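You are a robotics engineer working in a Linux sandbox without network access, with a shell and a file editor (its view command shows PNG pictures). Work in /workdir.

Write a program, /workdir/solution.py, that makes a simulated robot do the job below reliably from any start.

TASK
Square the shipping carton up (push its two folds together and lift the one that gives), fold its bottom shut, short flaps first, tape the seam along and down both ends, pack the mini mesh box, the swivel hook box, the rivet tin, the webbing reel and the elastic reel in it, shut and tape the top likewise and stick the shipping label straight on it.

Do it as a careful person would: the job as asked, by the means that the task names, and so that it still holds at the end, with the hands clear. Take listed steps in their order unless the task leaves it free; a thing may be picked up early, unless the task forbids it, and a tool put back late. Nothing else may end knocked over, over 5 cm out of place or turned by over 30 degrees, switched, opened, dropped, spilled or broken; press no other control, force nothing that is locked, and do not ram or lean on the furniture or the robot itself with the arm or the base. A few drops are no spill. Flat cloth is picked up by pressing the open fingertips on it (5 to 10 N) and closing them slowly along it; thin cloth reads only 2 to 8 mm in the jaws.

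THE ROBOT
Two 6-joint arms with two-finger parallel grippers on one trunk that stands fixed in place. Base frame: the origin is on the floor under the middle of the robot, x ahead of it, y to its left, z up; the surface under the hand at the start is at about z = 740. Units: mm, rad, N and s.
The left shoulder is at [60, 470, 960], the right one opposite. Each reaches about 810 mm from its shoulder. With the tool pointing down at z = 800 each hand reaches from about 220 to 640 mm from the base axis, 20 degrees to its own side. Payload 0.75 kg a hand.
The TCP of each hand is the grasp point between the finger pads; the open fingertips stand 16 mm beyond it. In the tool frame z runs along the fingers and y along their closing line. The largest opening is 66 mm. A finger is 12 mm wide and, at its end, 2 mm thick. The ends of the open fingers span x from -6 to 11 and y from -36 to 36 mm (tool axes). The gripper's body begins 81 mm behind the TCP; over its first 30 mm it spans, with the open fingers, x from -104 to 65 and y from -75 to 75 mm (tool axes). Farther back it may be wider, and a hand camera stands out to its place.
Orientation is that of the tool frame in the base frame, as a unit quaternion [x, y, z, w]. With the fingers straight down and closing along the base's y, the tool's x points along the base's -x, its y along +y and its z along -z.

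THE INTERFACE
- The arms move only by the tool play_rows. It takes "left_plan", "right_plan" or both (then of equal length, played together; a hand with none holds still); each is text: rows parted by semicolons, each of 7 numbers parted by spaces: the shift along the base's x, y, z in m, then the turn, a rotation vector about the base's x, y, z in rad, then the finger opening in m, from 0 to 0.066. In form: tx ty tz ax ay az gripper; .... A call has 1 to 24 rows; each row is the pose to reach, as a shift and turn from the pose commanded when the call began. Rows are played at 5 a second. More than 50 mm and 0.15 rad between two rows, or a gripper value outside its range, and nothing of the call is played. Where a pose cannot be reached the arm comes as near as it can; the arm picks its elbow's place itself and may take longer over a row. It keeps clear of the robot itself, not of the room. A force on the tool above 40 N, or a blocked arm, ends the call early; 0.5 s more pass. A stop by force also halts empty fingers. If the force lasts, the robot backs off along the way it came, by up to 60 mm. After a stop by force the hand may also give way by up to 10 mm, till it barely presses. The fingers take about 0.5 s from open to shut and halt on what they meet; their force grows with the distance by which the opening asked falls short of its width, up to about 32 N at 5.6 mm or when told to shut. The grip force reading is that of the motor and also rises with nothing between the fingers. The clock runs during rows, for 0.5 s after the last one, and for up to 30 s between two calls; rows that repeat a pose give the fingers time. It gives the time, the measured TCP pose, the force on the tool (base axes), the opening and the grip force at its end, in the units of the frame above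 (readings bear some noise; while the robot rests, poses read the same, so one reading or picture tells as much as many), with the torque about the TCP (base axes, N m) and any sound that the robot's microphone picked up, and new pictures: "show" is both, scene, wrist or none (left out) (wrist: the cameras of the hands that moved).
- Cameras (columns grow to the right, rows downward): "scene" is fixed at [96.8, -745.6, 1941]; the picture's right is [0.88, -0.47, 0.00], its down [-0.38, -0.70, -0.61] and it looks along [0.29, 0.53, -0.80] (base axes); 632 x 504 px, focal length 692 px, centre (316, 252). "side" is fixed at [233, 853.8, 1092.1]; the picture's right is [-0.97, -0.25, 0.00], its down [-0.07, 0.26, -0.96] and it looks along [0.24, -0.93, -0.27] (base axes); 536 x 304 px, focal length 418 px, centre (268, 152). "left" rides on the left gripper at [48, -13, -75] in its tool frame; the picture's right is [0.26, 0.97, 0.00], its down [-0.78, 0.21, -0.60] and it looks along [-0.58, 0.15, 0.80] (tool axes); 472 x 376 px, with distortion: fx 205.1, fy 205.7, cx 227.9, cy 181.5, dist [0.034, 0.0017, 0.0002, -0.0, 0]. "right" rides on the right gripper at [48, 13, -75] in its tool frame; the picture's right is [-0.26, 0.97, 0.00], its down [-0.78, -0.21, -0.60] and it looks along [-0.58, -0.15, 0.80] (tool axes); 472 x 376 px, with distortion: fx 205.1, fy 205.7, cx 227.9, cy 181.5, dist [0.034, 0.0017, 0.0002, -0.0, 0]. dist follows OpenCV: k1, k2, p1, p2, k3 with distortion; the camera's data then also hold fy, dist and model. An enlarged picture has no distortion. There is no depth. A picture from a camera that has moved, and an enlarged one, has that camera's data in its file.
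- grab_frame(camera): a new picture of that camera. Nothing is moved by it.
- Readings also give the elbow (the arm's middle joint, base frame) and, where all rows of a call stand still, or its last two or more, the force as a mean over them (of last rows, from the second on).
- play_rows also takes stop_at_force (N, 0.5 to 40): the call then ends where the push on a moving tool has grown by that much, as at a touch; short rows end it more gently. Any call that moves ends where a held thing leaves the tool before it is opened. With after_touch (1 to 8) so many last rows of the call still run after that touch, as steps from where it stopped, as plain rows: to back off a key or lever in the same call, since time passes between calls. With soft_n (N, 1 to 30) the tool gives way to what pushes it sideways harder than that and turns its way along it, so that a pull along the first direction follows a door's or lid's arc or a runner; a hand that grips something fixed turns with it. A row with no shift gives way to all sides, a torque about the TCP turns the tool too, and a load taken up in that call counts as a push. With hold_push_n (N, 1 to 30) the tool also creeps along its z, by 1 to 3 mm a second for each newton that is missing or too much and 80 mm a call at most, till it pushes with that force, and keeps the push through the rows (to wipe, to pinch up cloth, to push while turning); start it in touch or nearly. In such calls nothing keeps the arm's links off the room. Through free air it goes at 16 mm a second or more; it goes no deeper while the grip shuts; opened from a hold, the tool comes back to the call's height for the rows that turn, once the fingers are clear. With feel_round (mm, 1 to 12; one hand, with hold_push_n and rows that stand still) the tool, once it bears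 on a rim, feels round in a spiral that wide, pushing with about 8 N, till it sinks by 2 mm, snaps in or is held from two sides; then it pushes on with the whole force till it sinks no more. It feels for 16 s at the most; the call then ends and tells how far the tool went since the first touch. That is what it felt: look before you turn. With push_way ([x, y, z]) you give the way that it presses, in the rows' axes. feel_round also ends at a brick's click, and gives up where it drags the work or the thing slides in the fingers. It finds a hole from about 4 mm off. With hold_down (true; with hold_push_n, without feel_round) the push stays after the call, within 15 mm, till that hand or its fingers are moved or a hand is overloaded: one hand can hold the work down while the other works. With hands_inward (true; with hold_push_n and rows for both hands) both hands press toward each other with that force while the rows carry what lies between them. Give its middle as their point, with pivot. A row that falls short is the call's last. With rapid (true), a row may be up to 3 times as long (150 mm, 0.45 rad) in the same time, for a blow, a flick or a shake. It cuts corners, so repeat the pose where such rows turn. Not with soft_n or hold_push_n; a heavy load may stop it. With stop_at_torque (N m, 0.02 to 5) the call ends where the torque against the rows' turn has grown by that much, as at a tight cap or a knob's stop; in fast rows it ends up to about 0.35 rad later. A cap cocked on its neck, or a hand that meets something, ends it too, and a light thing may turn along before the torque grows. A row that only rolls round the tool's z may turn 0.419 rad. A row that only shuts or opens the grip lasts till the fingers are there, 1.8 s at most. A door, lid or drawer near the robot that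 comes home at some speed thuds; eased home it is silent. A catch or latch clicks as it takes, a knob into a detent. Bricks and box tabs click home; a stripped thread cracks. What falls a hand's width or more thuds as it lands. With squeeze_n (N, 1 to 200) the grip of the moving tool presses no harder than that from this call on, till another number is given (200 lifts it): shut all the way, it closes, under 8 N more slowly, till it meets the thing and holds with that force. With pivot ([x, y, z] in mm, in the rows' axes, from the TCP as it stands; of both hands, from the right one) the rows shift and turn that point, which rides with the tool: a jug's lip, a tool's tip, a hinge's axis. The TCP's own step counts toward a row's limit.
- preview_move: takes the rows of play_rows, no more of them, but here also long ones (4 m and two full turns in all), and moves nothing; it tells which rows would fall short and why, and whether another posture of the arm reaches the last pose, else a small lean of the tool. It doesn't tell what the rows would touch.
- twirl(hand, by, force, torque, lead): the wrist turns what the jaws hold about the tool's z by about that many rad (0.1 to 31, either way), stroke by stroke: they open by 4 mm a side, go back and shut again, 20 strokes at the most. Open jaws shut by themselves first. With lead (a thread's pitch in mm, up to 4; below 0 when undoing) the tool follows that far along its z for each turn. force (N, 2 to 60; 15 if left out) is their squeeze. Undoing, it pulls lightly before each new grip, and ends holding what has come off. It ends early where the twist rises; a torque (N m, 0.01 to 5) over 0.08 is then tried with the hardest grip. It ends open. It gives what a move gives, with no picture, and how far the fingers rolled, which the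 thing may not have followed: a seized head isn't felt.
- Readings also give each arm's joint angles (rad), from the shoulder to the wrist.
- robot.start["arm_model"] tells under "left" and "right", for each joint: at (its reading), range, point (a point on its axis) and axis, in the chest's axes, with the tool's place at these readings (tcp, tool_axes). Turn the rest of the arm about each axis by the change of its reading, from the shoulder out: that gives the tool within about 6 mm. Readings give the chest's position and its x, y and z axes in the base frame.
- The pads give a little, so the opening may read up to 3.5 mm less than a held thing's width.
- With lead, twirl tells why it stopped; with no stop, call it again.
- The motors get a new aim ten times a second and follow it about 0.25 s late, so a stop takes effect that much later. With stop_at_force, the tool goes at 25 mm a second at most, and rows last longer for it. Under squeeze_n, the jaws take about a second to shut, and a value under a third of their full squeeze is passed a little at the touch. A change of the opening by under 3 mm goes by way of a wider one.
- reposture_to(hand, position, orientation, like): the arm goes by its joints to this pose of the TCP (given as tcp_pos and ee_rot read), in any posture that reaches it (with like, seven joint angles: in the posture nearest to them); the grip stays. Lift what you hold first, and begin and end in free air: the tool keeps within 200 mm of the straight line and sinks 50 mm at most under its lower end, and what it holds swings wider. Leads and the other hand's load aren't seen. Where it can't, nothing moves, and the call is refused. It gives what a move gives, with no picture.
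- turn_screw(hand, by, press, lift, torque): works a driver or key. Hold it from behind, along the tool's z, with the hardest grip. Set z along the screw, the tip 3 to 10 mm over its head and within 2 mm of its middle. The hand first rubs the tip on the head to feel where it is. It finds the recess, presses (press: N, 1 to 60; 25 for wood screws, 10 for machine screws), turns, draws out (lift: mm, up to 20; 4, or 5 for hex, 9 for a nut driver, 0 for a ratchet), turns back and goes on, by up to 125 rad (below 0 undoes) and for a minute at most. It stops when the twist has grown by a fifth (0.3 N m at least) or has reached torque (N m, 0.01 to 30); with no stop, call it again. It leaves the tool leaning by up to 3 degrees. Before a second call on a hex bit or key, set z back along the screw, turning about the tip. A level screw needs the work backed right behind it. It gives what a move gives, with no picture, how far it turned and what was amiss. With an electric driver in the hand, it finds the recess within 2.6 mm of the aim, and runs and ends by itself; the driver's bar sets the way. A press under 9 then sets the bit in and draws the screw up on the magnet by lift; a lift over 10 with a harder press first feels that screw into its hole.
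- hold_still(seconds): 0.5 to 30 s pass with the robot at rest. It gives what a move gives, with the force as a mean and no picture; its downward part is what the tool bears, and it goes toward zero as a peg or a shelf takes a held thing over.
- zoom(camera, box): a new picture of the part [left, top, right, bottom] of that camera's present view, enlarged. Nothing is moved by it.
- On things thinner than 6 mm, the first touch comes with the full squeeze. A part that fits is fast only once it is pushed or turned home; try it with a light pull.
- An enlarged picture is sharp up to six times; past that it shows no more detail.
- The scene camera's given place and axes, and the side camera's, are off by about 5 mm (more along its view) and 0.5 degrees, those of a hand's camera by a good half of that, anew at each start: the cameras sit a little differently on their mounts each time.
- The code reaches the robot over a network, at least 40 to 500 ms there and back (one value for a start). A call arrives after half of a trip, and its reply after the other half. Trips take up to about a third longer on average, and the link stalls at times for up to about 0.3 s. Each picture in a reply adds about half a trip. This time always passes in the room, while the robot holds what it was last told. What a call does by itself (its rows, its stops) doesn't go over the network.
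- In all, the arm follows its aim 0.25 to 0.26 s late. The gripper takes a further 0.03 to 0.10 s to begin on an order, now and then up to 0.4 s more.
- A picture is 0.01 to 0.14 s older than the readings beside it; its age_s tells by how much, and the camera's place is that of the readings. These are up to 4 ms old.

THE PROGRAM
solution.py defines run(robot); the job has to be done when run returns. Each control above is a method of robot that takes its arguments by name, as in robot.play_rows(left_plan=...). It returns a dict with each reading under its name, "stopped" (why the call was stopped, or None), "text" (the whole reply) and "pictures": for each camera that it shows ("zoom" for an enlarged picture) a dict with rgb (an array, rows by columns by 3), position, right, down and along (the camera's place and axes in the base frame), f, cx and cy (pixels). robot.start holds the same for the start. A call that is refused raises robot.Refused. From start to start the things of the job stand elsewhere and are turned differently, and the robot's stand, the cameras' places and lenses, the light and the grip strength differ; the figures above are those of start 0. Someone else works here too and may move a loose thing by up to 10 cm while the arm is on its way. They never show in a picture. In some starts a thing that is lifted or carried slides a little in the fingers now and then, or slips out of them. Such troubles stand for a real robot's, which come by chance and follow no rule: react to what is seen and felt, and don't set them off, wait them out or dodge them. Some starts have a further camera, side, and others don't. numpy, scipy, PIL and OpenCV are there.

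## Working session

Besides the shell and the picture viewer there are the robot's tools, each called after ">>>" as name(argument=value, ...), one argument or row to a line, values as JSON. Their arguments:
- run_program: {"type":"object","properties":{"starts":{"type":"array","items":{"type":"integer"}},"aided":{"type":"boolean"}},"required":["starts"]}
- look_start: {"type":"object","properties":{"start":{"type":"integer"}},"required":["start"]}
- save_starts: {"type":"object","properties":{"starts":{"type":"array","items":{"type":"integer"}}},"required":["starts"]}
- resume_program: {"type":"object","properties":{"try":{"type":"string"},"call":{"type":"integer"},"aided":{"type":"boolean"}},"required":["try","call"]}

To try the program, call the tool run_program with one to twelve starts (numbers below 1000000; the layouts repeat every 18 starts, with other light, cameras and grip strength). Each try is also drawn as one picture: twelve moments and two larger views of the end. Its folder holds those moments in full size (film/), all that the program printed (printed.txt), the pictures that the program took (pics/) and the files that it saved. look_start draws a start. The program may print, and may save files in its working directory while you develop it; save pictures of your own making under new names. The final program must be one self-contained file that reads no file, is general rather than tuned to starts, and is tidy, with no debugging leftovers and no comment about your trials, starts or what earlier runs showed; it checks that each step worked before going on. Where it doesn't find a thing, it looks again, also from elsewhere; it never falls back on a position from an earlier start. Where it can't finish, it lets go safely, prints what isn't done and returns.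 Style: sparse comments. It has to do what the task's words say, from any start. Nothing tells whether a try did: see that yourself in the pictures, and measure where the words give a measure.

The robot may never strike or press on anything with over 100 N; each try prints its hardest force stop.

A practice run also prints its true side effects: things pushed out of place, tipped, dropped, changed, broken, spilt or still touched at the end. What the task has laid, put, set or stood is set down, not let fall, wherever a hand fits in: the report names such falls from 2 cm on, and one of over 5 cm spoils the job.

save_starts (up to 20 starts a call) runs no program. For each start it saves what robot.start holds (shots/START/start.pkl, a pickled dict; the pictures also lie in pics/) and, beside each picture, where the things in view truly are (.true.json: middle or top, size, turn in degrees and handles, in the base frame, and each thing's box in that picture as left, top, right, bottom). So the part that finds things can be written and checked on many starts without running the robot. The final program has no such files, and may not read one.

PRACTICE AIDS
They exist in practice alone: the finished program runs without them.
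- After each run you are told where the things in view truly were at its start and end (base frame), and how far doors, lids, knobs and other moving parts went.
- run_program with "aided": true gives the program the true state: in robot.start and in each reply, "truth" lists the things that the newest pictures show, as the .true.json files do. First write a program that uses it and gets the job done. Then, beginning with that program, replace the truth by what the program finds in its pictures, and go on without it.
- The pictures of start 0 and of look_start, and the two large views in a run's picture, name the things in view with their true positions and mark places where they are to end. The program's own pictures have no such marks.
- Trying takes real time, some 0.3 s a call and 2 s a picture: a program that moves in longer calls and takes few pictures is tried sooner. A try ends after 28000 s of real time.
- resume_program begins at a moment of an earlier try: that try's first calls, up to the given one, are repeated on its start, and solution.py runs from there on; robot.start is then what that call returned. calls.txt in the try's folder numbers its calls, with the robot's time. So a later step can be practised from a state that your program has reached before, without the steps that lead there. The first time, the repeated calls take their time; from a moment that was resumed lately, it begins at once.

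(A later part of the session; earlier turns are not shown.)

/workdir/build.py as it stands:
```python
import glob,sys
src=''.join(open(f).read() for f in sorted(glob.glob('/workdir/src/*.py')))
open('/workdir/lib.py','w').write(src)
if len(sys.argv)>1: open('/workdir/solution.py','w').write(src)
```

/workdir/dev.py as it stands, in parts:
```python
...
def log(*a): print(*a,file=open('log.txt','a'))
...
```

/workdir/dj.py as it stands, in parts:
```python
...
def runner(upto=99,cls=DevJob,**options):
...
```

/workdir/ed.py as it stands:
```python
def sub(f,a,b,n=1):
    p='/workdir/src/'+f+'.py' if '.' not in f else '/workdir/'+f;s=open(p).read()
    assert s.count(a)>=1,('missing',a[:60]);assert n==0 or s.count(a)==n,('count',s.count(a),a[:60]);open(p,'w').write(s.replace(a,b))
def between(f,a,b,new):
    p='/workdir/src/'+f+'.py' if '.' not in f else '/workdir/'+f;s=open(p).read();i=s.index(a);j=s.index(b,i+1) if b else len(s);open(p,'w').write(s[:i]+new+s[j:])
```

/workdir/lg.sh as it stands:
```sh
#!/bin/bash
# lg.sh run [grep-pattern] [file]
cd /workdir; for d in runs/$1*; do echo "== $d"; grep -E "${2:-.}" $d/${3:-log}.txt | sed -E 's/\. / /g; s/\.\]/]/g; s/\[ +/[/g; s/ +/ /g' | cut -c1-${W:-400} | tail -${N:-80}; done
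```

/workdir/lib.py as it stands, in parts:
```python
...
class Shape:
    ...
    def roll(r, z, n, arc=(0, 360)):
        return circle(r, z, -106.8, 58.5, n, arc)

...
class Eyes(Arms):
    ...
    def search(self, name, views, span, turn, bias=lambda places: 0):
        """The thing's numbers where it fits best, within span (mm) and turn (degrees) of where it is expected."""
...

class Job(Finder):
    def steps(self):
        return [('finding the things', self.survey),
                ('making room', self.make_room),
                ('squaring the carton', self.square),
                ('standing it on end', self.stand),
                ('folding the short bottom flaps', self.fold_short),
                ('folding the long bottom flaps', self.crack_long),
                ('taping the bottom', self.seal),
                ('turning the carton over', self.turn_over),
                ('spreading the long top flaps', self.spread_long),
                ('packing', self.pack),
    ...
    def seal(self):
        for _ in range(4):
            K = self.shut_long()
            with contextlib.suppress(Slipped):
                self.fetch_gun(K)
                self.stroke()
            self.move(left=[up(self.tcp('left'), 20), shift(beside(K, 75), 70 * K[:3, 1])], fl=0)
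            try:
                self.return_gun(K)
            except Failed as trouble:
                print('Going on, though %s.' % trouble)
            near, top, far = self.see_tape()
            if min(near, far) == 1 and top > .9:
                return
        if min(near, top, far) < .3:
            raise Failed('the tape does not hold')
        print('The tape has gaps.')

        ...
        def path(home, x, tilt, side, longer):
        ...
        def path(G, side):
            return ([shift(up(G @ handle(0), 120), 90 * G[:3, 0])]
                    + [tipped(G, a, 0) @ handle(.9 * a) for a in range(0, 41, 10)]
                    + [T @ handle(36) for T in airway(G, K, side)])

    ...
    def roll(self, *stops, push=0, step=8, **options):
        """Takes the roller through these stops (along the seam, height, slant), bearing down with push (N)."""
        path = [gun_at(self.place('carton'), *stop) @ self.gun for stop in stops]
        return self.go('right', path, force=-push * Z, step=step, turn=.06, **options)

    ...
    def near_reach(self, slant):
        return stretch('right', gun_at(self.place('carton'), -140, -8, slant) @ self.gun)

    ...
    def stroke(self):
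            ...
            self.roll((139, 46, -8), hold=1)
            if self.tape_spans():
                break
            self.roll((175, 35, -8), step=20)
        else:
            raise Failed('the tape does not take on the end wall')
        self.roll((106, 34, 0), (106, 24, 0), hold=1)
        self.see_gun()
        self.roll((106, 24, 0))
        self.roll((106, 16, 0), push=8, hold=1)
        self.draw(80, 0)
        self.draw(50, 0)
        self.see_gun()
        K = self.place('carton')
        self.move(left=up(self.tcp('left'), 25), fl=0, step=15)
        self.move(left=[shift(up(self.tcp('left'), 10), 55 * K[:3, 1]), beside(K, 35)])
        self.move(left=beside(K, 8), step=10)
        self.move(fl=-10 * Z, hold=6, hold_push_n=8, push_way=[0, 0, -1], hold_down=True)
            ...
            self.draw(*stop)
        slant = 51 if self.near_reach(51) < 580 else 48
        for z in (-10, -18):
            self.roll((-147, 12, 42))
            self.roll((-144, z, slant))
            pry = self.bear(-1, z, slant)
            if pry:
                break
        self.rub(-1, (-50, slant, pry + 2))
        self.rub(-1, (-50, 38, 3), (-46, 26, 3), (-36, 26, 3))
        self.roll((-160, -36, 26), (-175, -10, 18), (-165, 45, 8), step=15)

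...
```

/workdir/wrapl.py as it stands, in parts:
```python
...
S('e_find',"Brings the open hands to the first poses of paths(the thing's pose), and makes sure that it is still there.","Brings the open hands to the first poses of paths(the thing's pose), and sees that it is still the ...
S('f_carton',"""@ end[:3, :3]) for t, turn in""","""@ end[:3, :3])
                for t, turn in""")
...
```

```bash
cd /workdir && cat rs.sh; sed -n 1,80p dev.py; grep -n "hold_still" runs/103_start136/calls.txt | head -20; sed -n 1,3p runs/103_start136/calls.txt | cut -c1-200
```

```text
#!/bin/bash
# rs.sh rundir tag : copies the mark and prints the call number
cd /workdir; d=runs/$1; cp $d/mark_$2.pkl resume.pkl; t=$(grep "MARK $2 " $d/log.txt | awk '{print $4}'); grep " $t s hold_still" $d/calls.txt
import os,pickle,traceback
os.system('python3 /workdir/build.py') if not os.environ.get('NOBUILD') and os.getcwd()=='/workdir' else None
from lib import *
import lib
np.set_printoptions(precision=1,suppress=True,linewidth=200)
def log(*a): print(*a,file=open('log.txt','a'))
def cframe(c): return flat(*c['centre'][:2],rad(c['yaw']))
MOCK=[]
class Mixin:
    def devinit(s):
        s.watched=['carton'];s.T={};s.S={};s.up(s.robot.start)
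        if s.robot.start['clock']>1:
            d=pickle.load(open('/workdir/resume.pkl','rb'));T=s.T;s.__dict__.update(d);s.T={**s.T,**T};log('resumed')
    def up(s,r):
        s.now={t['name'].replace('shipping carton ','').replace('shipping ',''):t for t in r.get('truth') or []};s.T.update(s.now)
    def snap(s,tag='',cams=('scene',)):
        seen={}
        for c in cams: s.up(s.robot.grab_frame(camera=c));seen.update(s.now)
        s.now=seen;o=f'[{tag}] t={s.last["clock"]} '
        for n,t in sorted(seen.items()):
            if 'now' in t:
                if 'flap' not in n or abs(t['now'])>1.5: o+=''.join(w[0] for w in n.split()).upper()+f'={t["now"]:.0f} '
            elif n in s.watched: o+=f'{n}{np.array(t.get("centre",t.get("top"))).astype(int)}y{t.get("yaw")}t{t.get("tilt")} '
        log(o)
    def st(s,hs=('left','right'),ref=None):
        o=''
        for h in hs:
            T=s.tcp(h);C=(ref or s.goal)[h]
            o+=f'{h[0]} p{T[:3,3].round()} e{T[:3,3]-C[:3,3]} r{deg(apart(T,C)[1]):.1f} F{np.array(s.last[h+"_wrist_force"]).round()} g{s.width(h)} | '
        log('   ',o)
    def mark(s,tag):
        s.last=s.robot.hold_still(seconds=0.5);s.qq={h:s.q(h) for h in SIDE}
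        pickle.dump({k:v for k,v in s.__dict__.items() if k not in('robot','last')},open(f'mark_{tag}.pkl','wb'));log('MARK',tag,'t',s.last['clock'],'call',s.robot._n-1)
    def play(s,*a,**k):
        ok=super().play(*a,**k)
        if not ok: log('STOP',s.last['clock'],str(s.last['stopped'])[:100],*[(s.tcp(h)[:3,3].round(),s.q(h).round(2).tolist()) for h in a[1]])
        elif any(apart(s.tcp(h),s.cmd[h])[1]>.12 for h in a[1]) or 'short' in s.last.get('text','')[:400]: log('OFF',s.last['clock'],[round(deg(apart(s.tcp(h),s.cmd[h])[1])) for h in a[1]],'short' in s.last.get('text','')[:400])
        return ok
    def zoomat(b,h,p,r):
        if h in SIDE or h not in b.S: b.S[h]=b.robot.grab_frame(camera=h)['pictures'][h]
        c=b.S[h];d=np.array(p)-c['position'];z=d@c['along'];u=c['cx']+c['f']*(d@c['right'])/z;v=c['cy']+c['f']*(d@c['down'])/z
        k=c['f']*r/z;H,W=c['rgb'].shape[:2]
        try: r=b.robot.zoom(camera=h,box=[int(x) for x in np.clip([u-k*1.25,v-k,u+k*1.25,v+k],0,[W,H,W,H])]);b.up(r);return r['pictures']['zoom']
        except b.robot.Refused as e: log('zoom refused',e)
class Dev(Mixin,Arms):
    def __init__(s,robot): super().__init__(robot);s.devinit()
def guard(f):
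    def run(robot):
        try: f(robot)
        except Exception: log(traceback.format_exc()[-900:])
    return run
def gun_truth(g,R0):
    d=unit(np.array(g['centre'])-g['handles'][0]);e=unit([93,17,0])
    f=lambda r:np.r_[(rot(r)@R0)@e-d,np.arccos((rot(r)@R0)[2,2])-np.radians(g['tilt']),0.05*r]
    R=rot(least_squares(f,np.zeros(3)).x)@R0
    return pose(np.array(g['centre'])+R@[141.5,-50.5,0],R)
48:48 98.2 s hold_still
89:89 176.4 s hold_still
111:111 229.8 s hold_still
117:117 244.2 s hold_still
143:143 302.3 s hold_still
170:170 368.8 s hold_still
179:179 389.5 s hold_still
209:209 452.6 s hold_still
649:649 1334.7 s hold_still
670:670 1386.0 s hold_still
682:682 1414.7 s hold_still
692:692 1439.7 s hold_still
701:701 1455.9 s hold_still
835:835 1698.5 s hold_still
860:860 1760.6 s hold_still
869:869 1782.9 s hold_still
878:878 1808.8 s hold_still
893:893 1837.9 s hold_still
1109:1109 2274.1 s hold_still
1147:1147 2363.9 s hold_still
1 4.7 s play_rows
2 7.0 s play_rows
3 8.2 s play_rows
```

```bash
cd /workdir && ./rs.sh 103_start136 6 && cat > nx.py <<'EOF'
from dj import *
class Exp(DevJob):
    n=0
    def rub(s,end,*stops):
        if end<0 and len(stops)==1 and stops[0][0]==-50:
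            z,slant,pry=stops[0];log('VARIANT',s.n,'slant',slant,'pry',pry,'reach',round(s.near_reach(48)),round(s.near_reach(51)),round(s.near_reach(54)))
            s.n+=1
            for zz in {1:(-35,-50),2:(-35,-57),3:(-35,-50),4:(-35,-57)}[s.n]:
                super().rub(end,(zz,slant+3*(s.n>2),pry))
        else: super().rub(end,*stops)
    def rolled(s,a,k):
        if a[-1][0]<-110: super().rolled(a,k)
EOF
cat > solution.py <<'EOF'
import sys;sys.path.insert(0,'/workdir')
from nx import *
run=runner(upto=7,cls=Exp,CHEAT=(),GUNTRUTH=True)
EOF
python3 -c "import runpy;print(runpy.run_path('solution.py')['run'])"
```

```text
209 452.6 s hold_still
<function runner.<locals>.run at 0x7f5f15994400>
```

>>> resume_program(
  try="103_start136",
  call=209,
  aided=true,
)

```text
start 136: the program ran to its end; ended at 1435 s after 517 calls; force stops 0; side effects: picking tray was pushed out of place; picture: runs/104_start136/film.png
truly, at the start (base frame, mm): shipping carton middle [385.0, 102.0, 742.0], turned -102.0 degrees; mini mesh box middle [605.0, 254.0, 762.0], turned 180.0 degrees; shipping carton inside top [341.0, 111.0, 828.0], turned -102.0 degrees; swivel hook box middle [650.0, 339.0, 757.0], turned 180.0 degrees; rivet tin middle [548.0, 339.0, 756.0], turned 180.0 degrees; webbing reel middle [655.0, 426.0, 759.0], turned 180.0 degrees; elastic reel middle [555.0, 426.0, 765.0], turned 180.0 degrees; shipping label middle [607.0, -333.0, 815.0], turned -76.0 degrees; shipping carton back wall middle [349.0, -64.0, 752.0], turned to 178.0 degrees (shut 90.0, open 0.0); shipping carton right wall middle [342.0, -99.0, 745.0], turned to 2.0 degrees (shut 90.0, open 0.0); shipping carton back bottom flap middle [258.0,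 -45.0, 752.0], turned to 0.0 degrees (shut 90.0, open 0.0); shipping carton back top flap middle [441.0, -84.0, 752.0], turned to 0.0 degrees (shut 90.0, open 0.0); shipping carton right bottom flap middle [254.0, -80.0, 745.0], turned to -0.0 degrees (shut 90.0, open 0.0); shipping carton front bottom flap middle [293.0, 122.0, 742.0], turned to 0.0 degrees (shut 90.0, open 0.0); shipping carton left wall middle [392.0, 136.0, 749.0], turned to 2.0 degrees (shut 90.0, open 0.0); shipping carton front top flap middle [477.0, 82.0, 742.0], turned to 0.0 degrees (shut 90.0, open 0.0)
truly, at the end (base frame, mm): shipping carton middle [310.0, -81.0, 876.0], turned -35.0 degrees; mini mesh box middle [536.0, 337.0, 762.0], turned 180.0 degrees; shipping carton inside top [360.0, -10.0, 921.0], turned -35.0 degrees; swivel hook box middle [582.0, 422.0, 757.0], turned 180.0 degrees; rivet tin middle [480.0, 422.0, 756.0], turned 180.0 degrees; webbing reel middle [587.0, 509.0, 759.0], turned 180.0 degrees; elastic reel middle [487.0, 509.0, 765.0], turned 180.0 degrees; shipping label middle [607.0, -333.0, 815.0], turned -76.0 degrees; shipping carton right wall middle [462.0, -82.0, 876.0], turned to 88.2 degrees (shut 90.0, open 0.0); shipping carton right bottom flap middle [427.0, -56.0, 923.0], turned to 90.0 degrees (shut 90.0, open 0.0); shipping carton left bottom flap middle [297.0, 33.0, 923.0], turned to 90.0 degrees (shut 90.0, open 0.0); shipping carton left wall middle [263.0, 59.0, 876.0], turned to 88.2 degrees (shut 90.0, open 0.0); shipping carton front bottom flap middle [335.0, -46.0, 927.0], turned to 90.2 degrees (shut 90.0, open 0.0); shipping carton right top flap middle [461.0, -82.0, 787.0], turned to -0.0 degrees (shut 90.0, open 0.0); shipping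 carton back bottom flap middle [390.0, 23.0, 927.0], turned to 90.3 degrees (shut 90.0, open 0.0); shipping carton left top flap middle [263.0, 59.0, 787.0], turned to 0.0 degrees (shut 90.0, open 0.0)
truly, parts that move: shipping carton back wall turns from 90 (shut) to 0 (open) degrees: 178 at the start, 45 to 178 on the way, 91.8 at the end; shipping carton right wall turns from 90 (shut) to 0 (open) degrees: 2 at the start, 2 to 135 on the way, 88.2 at the end; shipping carton back bottom flap turns from 90 (shut) to 0 (open) degrees: 0 at the start, -1.5 to 90.3 on the way, 90.3 at the end; shipping carton back top flap turns from 90 (shut) to 0 (open) degrees: 0 at the start, -0.8 to 6.2 on the way, 1.3 at the end; shipping carton right bottom flap turns from 90 (shut) to 0 (open) degrees: -0 at the start, -0 to 143 on the way, 90 at the end; shipping carton front bottom flap turns from 90 (shut) to 0 (open) degrees: 0 at the start, -0.9 to 90.3 on the way, 90.2 at the end; shipping carton left wall turns from 90 (shut) to 0 (open) degrees: 2 at the start, 2 to 135 on the way, 88.2 at the end; shipping carton front top flap turns from 90 (shut) to 0 (open) degrees: 0 at the start, -0.1 to 4 on the way, 0.6 at the end
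```

```bash
cd /workdir; N=80 W=150 ./lg.sh 104_start136 "VARIANT|roll \(|tape"
```

```text
== runs/104_start136
 roll (-120, 15.5, 35) true [-105 2 16] bel [-114 -3 10] slant 41 H [-205 29 -3] a44 g23.0
 roll (-147, 12, 42) true [-148 -3 0] bel [-140 -7 6] slant 41 H [-206 28 -3] a44 g22.1
 roll (-144, -10, 48) true [-145 -3 -17] bel [-136 -7 -10] slant 46 H [-207 29 -2] a44 g22.1
 roll (-136, -10, 48, 4) true [-136 -4 -24] bel [-110 -5 -1] slant 43 H [-207 28 -2] a42 g24.3
VARIANT 0 slant 48 pry 6 reach 598 602 606
 roll (-136, -35, 48, 6) true [-137 -3 -43] bel [-109 -0 -17] slant 44 H [-208 28 -1] a40 g24.6
 roll (-136, -50, 48, 6) true [-136 -3 -57] bel [-109 -1 -31] slant 44 H [-208 28 -2] a41 g24.7
 roll (-136, -36, 26, 3) true [-146 -3 -37] bel [-110 0 -24] slant 20 H [-206 27 -3] a40 g24.7
 roll (-165, 45, 8) true [-187 29 46] bel [-167 2 47] slant 2 H [-206 26 -6] a52 g22.6
 tape near 990 far 999 top 999998753222 009998753222 456777889991 000000055444 [0.67, 1.0, 1.0]
 roll (-120, 15.5, 35) true [-98 3 17] bel [-115 -1 10] slant 43 H [-206 30 -1] a42 g23.1
 roll (-147, 12, 42) true [-154 -5 -3] bel [-146 -5 7] slant 40 H [-207 28 -0] a42 g22.1
 roll (-144, -10, 48) true [-147 -3 -23] bel [-138 -6 -11] slant 45 H [-208 28 0] a42 g22.1
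 roll (-136, -10, 48, 4) true [-136 -8 -28] bel [-112 -4 -2] slant 44 H [-208 28 1] a39 g24.5
VARIANT 1 slant 48 pry 6 reach 595 600 604
 roll (-136, -35, 48, 6) true [-136 -8 -52] bel [-109 -2 -22] slant 45 H [-208 28 0] a38 g25.2
 roll (-136, -57, 48, 6) true [-138 -9 -72] bel [-108 -2 -41] slant 45 H [-208 28 1] a38 g25.1
 roll (-136, -36, 26, 3) true [-151 -7 -43] bel [-111 0 -26] slant 20 H [-206 26 -1] a38 g25.1
 roll (-165, 45, 8) true [-182 27 34] bel [-163 1 39] slant 4 H [-206 26 -4] a50 g22.8
 tape near 990 far 999 top 999998753222 099998754222 456778899991 000000055545 [0.67, 1.0, 1.0]
 roll (-120, 15.5, 35) true [-101 3 16] bel [-117 -2 9] slant 42 H [-209 30 -2] a40 g22.9
 roll (-147, 12, 42) true [-156 -1 3] bel [-148 -2 8] slant 41 H [-208 28 -2] a39 g21.8
 roll (-144, -10, 48) true [-146 -1 -17] bel [-139 -3 -10] slant 46 H [-209 29 -2] a39 g21.8
 roll (-136, -10, 48, 4) true [-136 -3 -17] bel [-111 1 6] slant 44 H [-210 27 -1] a37 g24.3
VARIANT 2 slant 48 pry 6 reach 590 594 599
 roll (-136, -35, 51, 6) true [-136 -5 -44] bel [-108 -0 -13] slant 47 H [-212 28 -0] a36 g25.3
 roll (-136, -50, 51, 6) true [-137 -7 -63] bel [-107 -0 -31] slant 47 H [-211 28 -0] a35 g25.3
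 roll (-136, -36, 26, 3) true [-149 -6 -37] bel [-106 0 -23] slant 19 H [-207 26 -2] a36 g25.4
 roll (-165, 45, 8) true [-179 23 44] bel [-167 2 48] slant 5 H [-208 26 -5] a46 g21.8
 tape near 990 far 999 top 999998753122 099998763222 456778899992 000000055445 [0.67, 1.0, 1.0]
 roll (-120, 15.5, 35) true [-103 0 16] bel [-116 -3 9] slant 42 H [-207 29 -2] a42 g23.0
 roll (-147, 12, 42) true [-150 -4 1] bel [-144 -5 7] slant 41 H [-209 28 -1] a41 g21.9
 roll (-144, -10, 48) true [-146 -3 -15] bel [-141 -3 -9] slant 46 H [-209 29 -1] a41 g21.9
 roll (-136, -10, 48, 4) true [-137 -7 -25] bel [-109 -3 1] slant 43 H [-210 28 -0] a38 g24.8
VARIANT 3 slant 48 pry 6 reach 594 598 602
 roll (-136, -35, 51, 6) true [-139 -12 -55] bel [-107 -4 -20] slant 46 H [-211 29 -0] a36 g25.8
 roll (-136, -57, 51, 6) true [-138 -12 -78] bel [-107 -5 -44] slant 47 H [-211 28 -0] a37 g25.8
 roll (-136, -36, 26, 3) true [-151 -10 -42] bel [-108 -2 -26] slant 19 H [-208 26 -1] a37 g25.8
 roll (-165, 45, 8) true [-177 24 36] bel [-162 -1 40] slant 5 H [-208 26 -5] a50 g22.5
 tape near 999 far 999 top 999998753222 009998753222 456777899991 000000055445 [1.0, 1.0, 1.0]
```

```bash
cd /workdir && for s in 142 134; do echo == $s; t0=$(grep "MARK 12 " runs/103_start$s/log.txt | awk '{print $4}'); awk -v t=$t0 '$1>t' runs/103_start$s/trace.txt | grep -E "stroke|bear|draw" | head -26 | cut -c1-90; awk '/MARK 12 /{f=1} f' runs/103_start$s/log.txt | head -9 | cut -c1-170; done
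```

```text
== 142
1169.3 stroke:1927 r p[ 546 -123  992] e[-3 -1  1] r0 F[ 2  0 -2] g22 | 
1170.8 stroke:1928 r p[ 527 -106  975] e[ 1  1 -4] r0 F[ 9  5 -5] g22 | 
1172.5 bear:1913 r p[ 516 -101  979] e[-4  1 -0] r1 F[12  3 -7] g22 | 
1174.0 bear:1913 r p[ 515 -100  981] e[-5  3  2] r1 F[-3 -6 -4] g23 | 
1177.5 stroke:1929 r p[ 512  -93 1026] e[-8  9 -2] r2 F[ 4 -1 -8] g23 | 
1179.0 stroke:1930 r p[ 527 -104 1057] e[2 2 1] r0 F[ 2  1 -8] g22 | 
1180.6 stroke:1931 r p[ 524 -106 1075] e[ 1 -1 -2] r0 F[ 2  2 -8] g22 | 
1184.1 stroke:1937 r p[ 472  -68 1065] e[-2  3  3] r1 F[ 1  1 -2] g22 | 
1185.7 stroke:1939 r p[ 476  -73 1071] e[ 2 -2  2] r0 F[-5 -5 -7] g22 | 
1187.2 stroke:1940 r p[ 473  -74 1047] e[ -2  -3 -15] r3 F[ 1  0 -1] g22 | 
1189.2 draw:1900 r p[ 466  -72 1044] e[ 12 -16  -2] r5 F[9 2 4] g22 | 
1191.1 draw:1900 r p[ 447  -59 1044] e[ 18 -20   2] r8 F[10  1  6] g23 | 
1193.0 stroke:1945 l p[339  17 871] e[-1  2 -2] r0 F[-0  1 -4] g54 | 
1196.3 stroke:1946 l p[391  40 878] e[-0 -0 -1] r3 F[-7  5  0] g54 | 
1197.7 stroke:1947 l p[393  40 854] e[ 1 -0  2] r0 F[ 0 -1  2] g54 | 
1200.4 stroke:1948 l p[392  41 849] e[0 0 0] r0 F[ 5 -5 10] g54 | 
1203.5 draw:1900 r p[ 398  -22 1039] e[ 24 -21  -4] r10 F[ 3 -8  2] g25 | 
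1207.2 draw:1900 r p[ 303   45 1035] e[ 2 -4 -5] r4 F[-1 -4  3] g25 | 
1210.3 draw:1900 r p[ 247   84 1022] e[-0 -3 -9] r2 F[ 0 -8 -1] g25 | 
1213.3 draw:1900 r p[ 199  116 1002] e[  0  -4 -11] r2 F[  2 -10   1] g25 | 
1215.4 stroke:1953 r p[ 162  145 1001] e[ 0 -1  2] r4 F[  2 -10  -1] g23 | 
1217.3 stroke:1954 r p[142 159 972] e[-4  3 11] r4 F[  1 -10   4] g23 | 
1219.4 bear:1913 r p[180 142 959] e[27 -9 -3] r5 F[0 1 5] g23 | 
1221.4 stroke:1953 r p[ 168  144 1000] e[ 7 -2  0] r1 F[-2 10  3] g23 | 
1223.5 stroke:1954 r p[142 158 959] e[-4  1  5] r2 F[ 2 -8  7] g25 | 
1225.5 bear:1913 r p[177 143 945] e[24 -8 -9] r4 F[-1  2  5] g25 | 
MARK 12 t 1086.5 real 864 cpu 49 BTF=14 C[299 -74 792] y145 t90 W=89 FTF=33 LTF=86 RTF=85 
   see_carton:1413 find carton right 0.88 at[349.  -1.] err[ 1.  -1.2  0. ] 0.1 v[-2. 85. 89. 87. 88. 89.] true[-1. 90. 90. 90. 90. 90.]
!! approach:1072 find gun right 0.96 at[ 606. -475.] err[6.2 7.3 0. ] 1.0
!! see_gun:1879 find held gun left 0.87 roller[210.  -9.  30.] err[-3.  1. -7.] rot[-1. -1. -1.] H[-209.   34.   -1.] a36
OFF 1172.5 [8] False
OFF 1174.0 [9] False
   span True 0.56
!! see_gun:1879 find held gun left 0.83 roller[112.   5.  32.] err[ -9.   3. -12.] rot[ 1. -0. -2.] H[-217.   35.   -2.] a37
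OFF 1191.1 [9] False
== 134
1106.3 stroke:1927 r p[ 568 -123  993] e[-2 -1 -1] r1 F[-10  -4  -6] g22 | 
1107.8 stroke:1928 r p[ 547 -106  978] e[ 0  2 -4] r1 F[10  7 -4] g22 | 
1109.4 bear:1913 r p[ 536 -101  983] e[-4  2  1] r1 F[12  3 -5] g22 | 
1110.9 bear:1913 r p[ 534 -101  985] e[-5  2  2] r1 F[-4 -7 -6] g23 | 
1114.3 stroke:1929 r p[ 519  -80 1037] e[-19  22   6] r4 F[ 3  1 -6] g22 | 
1115.8 stroke:1930 r p[ 546 -104 1059] e[ 1  3 -0] r1 F[ 3  2 -8] g22 | 
1117.2 stroke:1931 r p[ 545 -105 1081] e[1 0 1] r0 F[ 2  1 -8] g22 | 
1120.6 stroke:1937 r p[ 491  -72 1066] e[-2  0  1] r0 F[ 6  4 -4] g22 | 
1121.9 stroke:1939 r p[ 494  -76 1073] e[ 1 -2  5] r0 F[-6 -5 -8] g22 | 
1123.3 stroke:1940 r p[ 492  -76 1049] e[ -1  -3 -11] r2 F[3 1 2] g22 | 
1125.0 draw:1900 r p[ 484  -76 1044] e[ 13 -17  -4] r4 F[11  3  3] g22 | 
1126.8 draw:1900 r p[ 465  -65 1045] e[ 19 -22   2] r6 F[11  2  6] g23 | 
1128.5 stroke:1945 l p[355   8 871] e[ 1  2 -1] r0 F[ 1  0 -5] g54 | 
1131.8 stroke:1946 l p[406  35 878] e[-0  1 -1] r2 F[-7  5  0] g54 | 
1133.0 stroke:1947 l p[406  34 852] e[-0 -1 -0] r0 F[ 1 -0  2] g54 | 
1135.7 stroke:1948 l p[405  34 849] e[0 0 0] r0 F[-0 -2  9] g54 | 
1138.7 draw:1900 r p[ 401  -15 1048] e[ 9 -9  4] r4 F[0 1 6] g24 | 
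1142.6 draw:1900 r p[ 317   40 1045] e[ 0 -2 -3] r2 F[-1 -8  1] g22 | 
1145.6 draw:1900 r p[ 260   78 1035] e[-0 -1 -5] r2 F[ 0 -8 -0] g22 | 
1148.5 draw:1900 r p[ 208  112 1019] e[-2 -0 -6] r2 F[  1 -11   0] g22 | 
1150.5 stroke:1953 r p[ 168  139 1012] e[-3  0  1] r2 F[  2 -11  -6] g22 | 
1152.2 stroke:1954 r p[158 147 992] e[-1  1 13] r4 F[  2 -12   3] g22 | 
1154.2 bear:1913 r p[193 131 978] e[26 -8 -2] r4 F[-1 -4  5] g22 | 
1155.8 stroke:1953 r p[ 180  135 1007] e[10 -3 -4] r1 F[-1  7  1] g22 | 
1157.7 stroke:1954 r p[152 148 982] e[-7  2 12] r3 F[  2 -10   7] g23 | 
1159.7 bear:1913 r p[191 133 969] e[24 -7 -3] r4 F[-1  4 10] g23 | 
MARK 12 t 1027.8 real 813 cpu 46 BTF=14 C[322 -84 792] y146 t90 W=89 FTF=31 LTF=86 RTF=84 
   see_carton:1413 find carton right 0.90 at[370. -11.] err[-4.1  2.4  0. ] 0.9 v[ 1. 84. 90. 87. 89. 93.] true[-1. 90. 90. 90. 89. 90.]
!! approach:1072 find gun right 0.96 at[ 537. -235.] err[-2.7  9.2  0. ] 1.2
!! see_gun:1879 find held gun left 0.85 roller[204.  20.  28.] err[-10.   6.  -9.] rot[ 1. -0. -0.] H[-214.   34.   -6.] a46
   span True 0.52
!! see_gun:1879 find held gun left 0.86 roller[116.   7.  32.] err[-17.  -2. -10.] rot[-5. -1. -2.] H[-217.   35.   -6.] a47
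!! see_gun:1879 find held gun left 0.79 roller[129. -10.   9.] err[-33.   4.  12.] rot[-3.  1. -7.] H[-194.   34.   -7.] a48
OFF 1171.3 [11] False
   likeliest hub up 0.96 [ 428. -251.] 33
```

```bash
cd /workdir && python3 - <<'EOF'
import glob,re,numpy as np
R={0:[],1:[],2:[]}
for f in sorted(glob.glob('runs/103_*/log.txt')+glob.glob('runs/100_*/log.txt')+glob.glob('runs/099_*/log.txt')):
    k=-1;top=False;seq=[]
    for l in open(f):
        if l.startswith('MARK 12'): top=True
        if 'span True' in l: k=0
        m=re.search(r'held gun left ([\d.]+) roller\[(.*?)\] err\[(.*?)\] rot\[(.*?)\] H\[(.*?)\] a(\d+)',l)
        if m:
            p,e,r,H=[np.array(x.split(),float) for x in m.groups()[1:5]]
            i=0 if p[0]>170 else (1 if k==0 else 2)
            if i==1:k=1
            R[i].append(np.r_[top,p,e,H[0],float(m[1])])
np.set_printoptions(precision=1,suppress=True,linewidth=160)
for i in R:
    A=np.array(R[i])
    for t in (0,1):
        B=A[A[:,0]==t];print(i,'top' if t else 'bot',len(B),'true',B[:,1:4].mean(0),B[:,1:4].std(0),'err',B[:,4:7].mean(0),B[:,4:7].std(0),'min',B[:,4:7].min(0),'max',B[:,4:7].max(0),'Hx',B[:,7].mean().round())
EOF
```

```text
0 bot 37 true [207.4   4.4  31. ] [ 2.5 14.2  2.6] err [ 0.3 -1.6 -0.6] [3.8 3.7 3.4] min [ -8. -10. -12.] max [9. 5. 4.] Hx -201.0
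0 top 23 true [205.7  -2.   31.1] [5.2 8.3 2.5] err [-1.4 -1.4 -1.9] [4.4 4.4 4.2] min [-10. -10. -11.] max [7. 6. 3.] Hx -203.0
1 bot 31 true [108.1   3.9  20.3] [3.6 3.9 2.6] err [-3.1 -1.8 -3.3] [4.5 4.1 3.1] min [-10.  -9.  -9.] max [6. 5. 3.] Hx -208.0
1 top 22 true [109.4   1.7  23.1] [4.4 3.1 4.5] err [-4.8 -0.3 -4.5] [4.9 3.3 4.2] min [-17.  -4. -12.] max [4. 5. 6.] Hx -209.0
2 bot 31 true [58.6 -4.5 16.2] [5.  2.7 0.5] err [ 1.7 -1.6  0. ] [4.3 3.8 2.8] min [ -6. -10.  -5.] max [12.  6.  5.] Hx -204.0
2 top 22 true [64.6 -6.1 14.5] [20.5  2.4  1.8] err [-2.1 -1.   0.1] [8.7 3.4 4.2] min [-33.  -7.  -6.] max [ 7.  5. 12.] Hx -204.0
```

```bash
cd /workdir && python3 - <<'EOF'
from ed import *
sub('g_tape',"""            if min(near, far) == 1 and top > .9:
                return
""","""            if min(near, far) == 1 and top > .9:
                return
            self.firm |= near < 1
""")
sub('g_tape',"""        self.rub(-1, (-50, slant, pry + 2))
""","""        self.rub(-1, (-57, slant + 3, pry + 4) if self.firm else (-51, slant, pry + 3))
""")
sub('g_tape',"""        self.roll((106, 24, 0))
        self.roll((106, 16, 0), push=8, hold=1)""","""        self.roll((104, 24, 0))
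        self.roll((104, 16, 0), push=8, hold=1)""")
sub('f_carton',"""class Job(Finder):
""","""class Job(Finder):
    firm = False  # whether the tape needs a harder press down the near end

""")
EOF
python3 build.py && python3 dry.py 10 2>&1 | tail -4
```

```text
  ! stroke:1961 rub:1910 {'rplat': -21}
  ! stroke:1962 rub:1910 {'rplat': -17}
  stretch {('r', 'crack_short', 1465): 574, ('r', 'crack_short', 1470): 578, ('r', 'swing', 478): 574, ('r', 'fold_short', 1443): 573, ('r', 'fold_short', 1446): 576, ('r', 'look', 1006): 576}
10 t 1202 calls 523 tray [0. 0.]
```

```bash
cd /workdir && python3 build.py x && rm -rf src_105 && cp -r src src_105 && python3 -c "import runpy;print(runpy.run_path('solution.py')['run'])" && grep -n -E "open\(|pickle|truth|/workdir" solution.py; wc solution.py
```

```text
<function run at 0x7f46d6b02ac0>
  2235  13742 109194 solution.py
```

>>> run_program(
  starts=[144,145,146,147,148,149,150,151,152,153,154,155],
)

```text
start 144: the program ran to its end; ended at 1341 s after 711 calls; force stops 0; side effects: none; picture: runs/105_start144/film.png
truly, at the start (base frame, mm): shipping carton middle [445.0, -60.0, 742.0], turned -84.0 degrees; mini mesh box middle [599.0, 241.0, 762.0], turned -106.0 degrees; shipping carton inside top [400.0, -65.0, 828.0], turned -84.0 degrees; swivel hook box middle [529.0, 308.0, 757.0], turned -106.0 degrees; rivet tin middle [502.0, 210.0, 756.0], turned -106.0 degrees; webbing reel middle [447.0, 336.0, 759.0], turned -106.0 degrees; elastic reel middle [420.0, 240.0, 765.0], turned -106.0 degrees; shipping label middle [636.0, -415.0, 815.0], turned -95.0 degrees; shipping carton left bottom flap middle [351.0, -35.0, 749.0], turned to 0.0 degrees (shut 90.0, open 0.0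); shipping carton front bottom flap middle [351.0, -70.0, 742.0], turned to 0.0 degrees (shut 90.0, open 0.0); shipping carton left wall middle [441.0, -25.0, 749.0], turned to 2.0 degrees (shut 90.0, open 0.0); shipping carton back bottom flap middle [370.0, -239.0, 752.0], turned to 0.0 degrees (shut 90.0, open 0.0); picking tray middle [512.0, 266.0, 746.0], turned -106.0 degrees; shipping carton left top flap middle [530.0, -16.0, 749.0], turned to 0.0 degrees (shut 90.0, open 0.0); shipping carton right bottom flap middle [378.0, -274.0, 745.0], turned to -0.0 degrees (shut 90.0, open 0.0); shipping carton back wall middle [463.0, -229.0, 752.0], turned to 178.0 degrees (shut 90.0, open 0.0)
truly, at the end (base frame, mm): shipping carton middle [297.0, -67.0, 792.0], turned 145.0 degrees; mini mesh box middle [346.0, 4.0, 761.0], turned 54.0 degrees; shipping carton inside top [347.0, 4.0, 748.0], turned 145.0 degrees; swivel hook box middle [270.0, 42.0, 760.0], turned 59.0 degrees; rivet tin middle [410.0, -50.0, 759.0], turned 148.0 degrees; webbing reel middle [326.0, -19.0, 794.0], turned 75.0 degrees; elastic reel middle [369.0, 26.0, 800.0], turned 143.0 degrees; shipping label middle [320.0, -28.0, 845.0], turned 54.0 degrees; blue tape gun middle [427.0, -459.0, 769.0], turned -13.0 degrees; picking tray middle [519.0, 269.0, 746.0], turned -105.0 degrees; shipping carton left top flap middle [410.0, -41.0, 839.0], turned to 89.9 degrees (shut 90.0, open 0.0); shipping carton right top flap middle [282.0, 50.0, 839.0], turned to 89.9 degrees (shut 90.0, open 0.0); shipping carton back top flap middle [370.0, 41.0, 843.0], turned to 90.1 degrees (shut 90.0, open 0.0); shipping carton front top flap middle [322.0, -32.0, 843.0], turned to 90.2 degrees (shut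 90.0, open 0.0); shipping carton back wall middle [395.0, 76.0, 792.0], turned to 90.7 degrees (shut 90.0, open 0.0); shipping carton left wall middle [446.0, -65.0, 792.0], turned to 89.3 degrees (shut 90.0, open 0.0)
truly, parts that move: shipping carton left bottom flap turns from 90 (shut) to 0 (open) degrees: 0 at the start, 0 to 145 on the way, 89.7 at the end; shipping carton front bottom flap turns from 90 (shut) to 0 (open) degrees: 0 at the start, -1.3 to 90.3 on the way, 90 at the end; shipping carton left wall turns from 90 (shut) to 0 (open) degrees: 2 at the start, 2 to 135 on the way, 89.3 at the end; shipping carton back bottom flap turns from 90 (shut) to 0 (open) degrees: 0 at the start, -1.4 to 90.3 on the way, 90 at the end; shipping carton left top flap turns from 90 (shut) to 0 (open) degrees: 0 at the start, 0 to 141.2 on the way, 89.9 at the end; shipping carton right bottom flap turns from 90 (shut) to 0 (open) degrees: -0 at the start, -0 to 144.8 on the way, 89.7 at the end; shipping carton back wall turns from 90 (shut) to 0 (open) degrees: 178 at the start, 45 to 178 on the way, 90.7 at the end; shipping carton right wall turns from 90 (shut) to 0 (open) degrees: 2 at the start, 2 to 135 on the way, 89.3 at the end
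The carton is packed, taped and labelled.

start 145: the program ran to its end; ended at 1553 s after 698 calls; force stops 0; side effects: none; picture: runs/105_start145/film.png
truly, at the start (base frame, mm): shipping carton middle [426.0, 79.0, 742.0], turned -89.0 degrees; mini mesh box middle [742.0, 366.0, 762.0], turned -78.0 degrees; shipping carton inside top [382.0, 78.0, 828.0], turned -89.0 degrees; swivel hook box middle [650.0, 392.0, 757.0], turned -78.0 degrees; rivet tin middle [671.0, 292.0, 756.0], turned -78.0 degrees; webbing reel middle [564.0, 378.0, 759.0], turned -78.0 degrees; elastic reel middle [585.0, 281.0, 765.0], turned -78.0 degrees; shipping label middle [690.0, -325.0, 815.0], turned -92.0 degrees; shipping carton back bottom flap middle [336.0, -93.0, 752.0], turned to 0.0 degrees (shut 90.0, open 0.0); shipping carton back wall middle [430.0, -91.0, 752.0], turned to 178.0 degrees (shut 90.0, open 0.0); shipping carton right bottom flap middle [341.0, -128.0, 745.0], turned to -0.0 degrees (shut 90.0, open 0.0); shipping carton front bottom flap middle [333.0, 77.0, 742.0], turned to 0.0 degrees (shut 90.0, open 0.0); shipping carton right wall middle [431.0, -126.0, 745.0], turned to 2.0 degrees (shut 90.0, open 0.0); shipping carton left bottom flap middle [336.0, 112.0, 749.0], turned to 0.0 degrees (shut 90.0, open 0.0); shipping carton left wall middle [426.0, 114.0, 749.0], turned to 2.0 degrees (shut 90.0, open 0.0); shipping carton back top flap middle [524.0, -89.0, 752.0], turned to 0.0 degrees (shut 90.0, open 0.0)
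truly, at the end (base frame, mm): shipping carton middle [308.0, -81.0, 792.0], turned 146.0 degrees; mini mesh box middle [354.0, -7.0, 761.0], turned -125.0 degrees; shipping carton inside top [356.0, -9.0, 748.0], turned 146.0 degrees; swivel hook box middle [278.0, 28.0, 760.0], turned -120.0 degrees; rivet tin middle [408.0, -55.0, 759.0], turned 166.0 degrees; webbing reel middle [337.0, -34.0, 794.0], turned 168.0 degrees; elastic reel middle [373.0, 17.0, 800.0], turned 167.0 degrees; shipping label middle [332.0, -42.0, 845.0], turned 56.0 degrees; blue tape gun middle [441.0, -310.0, 769.0], turned 9.0 degrees; shipping carton front top flap middle [332.0, -45.0, 843.0], turned to 90.2 degrees (shut 90.0, open 0.0); shipping carton left top flap middle [420.0, -52.0, 839.0], turned to 89.9 degrees (shut 90.0, open 0.0); shipping carton right top flap middle [290.0, 36.0, 839.0], turned to 89.9 degrees (shut 90.0, open 0.0); shipping carton left wall middle [456.0, -76.0, 792.0], turned to 89.2 degrees (shut 90.0, open 0.0); shipping carton back top flap middle [378.0, 29.0, 843.0], turned to 90.1 degrees (shut 90.0, open 0.0); shipping carton back wall middle [402.0, 65.0, 792.0], turned to 90.8 degrees (shut 90.0, open 0.0); shipping carton right wall middle [254.0, 60.0, 792.0], turned to 89.2 degrees (shut 90.0, open 0.0)
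truly, parts that move: shipping carton back bottom flap turns from 90 (shut) to 0 (open) degrees: 0 at the start, -1.5 to 90.3 on the way, 90 at the end; shipping carton back wall turns from 90 (shut) to 0 (open) degrees: 178 at the start, 45 to 178 on the way, 90.8 at the end; shipping carton right bottom flap turns from 90 (shut) to 0 (open) degrees: -0 at the start, -0 to 141.6 on the way, 89.7 at the end; shipping carton front bottom flap turns from 90 (shut) to 0 (open) degrees: 0 at the start, -1.4 to 90.3 on the way, 90 at the end; shipping carton right wall turns from 90 (shut) to 0 (open) degrees: 2 at the start, 2 to 135 on the way, 89.2 at the end; shipping carton left bottom flap turns from 90 (shut) to 0 (open) degrees: 0 at the start, 0 to 146.2 on the way, 89.7 at the end; shipping carton left wall turns from 90 (shut) to 0 (open) degrees: 2 at the start, 2 to 135 on the way, 89.2 at the end; shipping carton back top flap turns from 90 (shut) to 0 (open) degrees: 0 at the start, -76.7 to 90.3 on the way, 90.1 at the end
The carton is packed, taped and labelled.

start 146: the program ran to its end; ended at 1263 s after 705 calls; force stops 0; side effects: none; picture: runs/105_start146/film.png
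truly, at the start (base frame, mm): shipping carton middle [436.0, 31.0, 742.0], turned -89.0 degrees; mini mesh box middle [652.0, 328.0, 762.0], turned -90.0 degrees; shipping carton inside top [392.0, 30.0, 828.0], turned -89.0 degrees; swivel hook box middle [567.0, 373.0, 757.0], turned -90.0 degrees; rivet tin middle [567.0, 271.0, 756.0], turned -90.0 degrees; webbing reel middle [480.0, 377.0, 759.0], turned -90.0 degrees; elastic reel middle [480.0, 277.0, 765.0], turned -90.0 degrees; shipping label middle [646.0, -401.0, 815.0], turned -83.0 degrees; shipping carton back bottom flap middle [345.0, -140.0, 752.0], turned to 0.0 degrees (shut 90.0, open 0.0); shipping carton front bottom flap middle [342.0, 29.0, 742.0], turned to 0.0 degrees (shut 90.0, open 0.0); shipping carton back wall middle [439.0, -139.0, 752.0], turned to 178.0 degrees (shut 90.0, open 0.0); shipping carton right bottom flap middle [350.0, -175.0, 745.0], turned to -0.0 degrees (shut 90.0, open 0.0); shipping carton left bottom flap middle [346.0, 65.0, 749.0], turned to 0.0 degrees (shut 90.0, open 0.0); shipping carton right wall middle [440.0, -174.0, 745.0], turned to 2.0 degrees (shut 90.0, open 0.0); shipping carton left wall middle [436.0, 66.0, 749.0], turned to 2.0 degrees (shut 90.0, open 0.0); shipping carton back top flap middle [533.0, -137.0, 752.0], turned to 0.0 degrees (shut 90.0, open 0.0)
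truly, at the end (base frame, mm): shipping carton middle [316.0, -74.0, 792.0], turned 150.0 degrees; mini mesh box middle [364.0, 2.0, 761.0], turned -121.0 degrees; shipping carton inside top [359.0, 1.0, 748.0], turned 150.0 degrees; swivel hook box middle [281.0, 27.0, 760.0], turned -116.0 degrees; rivet tin middle [427.0, -51.0, 759.0], turned 173.0 degrees; webbing reel middle [345.0, -28.0, 794.0], turned 150.0 degrees; elastic reel middle [378.0, 22.0, 800.0], turned 172.0 degrees; shipping label middle [332.0, -34.0, 845.0], turned 60.0 degrees; blue tape gun middle [417.0, -400.0, 769.0], turned 19.0 degrees; shipping carton front top flap middle [337.0, -37.0, 843.0], turned to 90.2 degrees (shut 90.0, open 0.0); picking tray middle [561.0, 334.0, 746.0], turned -90.0 degrees; shipping carton back top flap middle [381.0, 39.0, 843.0], turned to 90.1 degrees (shut 90.0, open 0.0); shipping carton back wall middle [403.0, 77.0, 792.0], turned to 90.4 degrees (shut 90.0, open 0.0); shipping carton right top flap middle [291.0, 41.0, 839.0], turned to 89.9 degrees (shut 90.0, open 0.0); shipping carton left top flap middle [427.0, -38.0, 839.0], turned to 89.9 degrees (shut 90.0, open 0.0); shipping carton right wall middle [254.0, 63.0, 792.0], turned to 89.6 degrees (shut 90.0, open 0.0)
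truly, parts that move: shipping carton back bottom flap turns from 90 (shut) to 0 (open) degrees: 0 at the start, -1.4 to 90.3 on the way, 90 at the end; shipping carton front bottom flap turns from 90 (shut) to 0 (open) degrees: 0 at the start, -1.4 to 90.3 on the way, 90 at the end; shipping carton back wall turns from 90 (shut) to 0 (open) degrees: 178 at the start, 45 to 178 on the way, 90.4 at the end; shipping carton right bottom flap turns from 90 (shut) to 0 (open) degrees: -0 at the start, -0 to 140.9 on the way, 89.7 at the end; shipping carton left bottom flap turns from 90 (shut) to 0 (open) degrees: 0 at the start, 0 to 145.5 on the way, 89.7 at the end; shipping carton right wall turns from 90 (shut) to 0 (open) degrees: 2 at the start, 2 to 135 on the way, 89.6 at the end; shipping carton left wall turns from 90 (shut) to 0 (open) degrees: 2 at the start, 2 to 135 on the way, 89.6 at the end; shipping carton back top flap turns from 90 (shut) to 0 (open) degrees: 0 at the start, -74.3 to 90.3 on the way, 90.1 at the end
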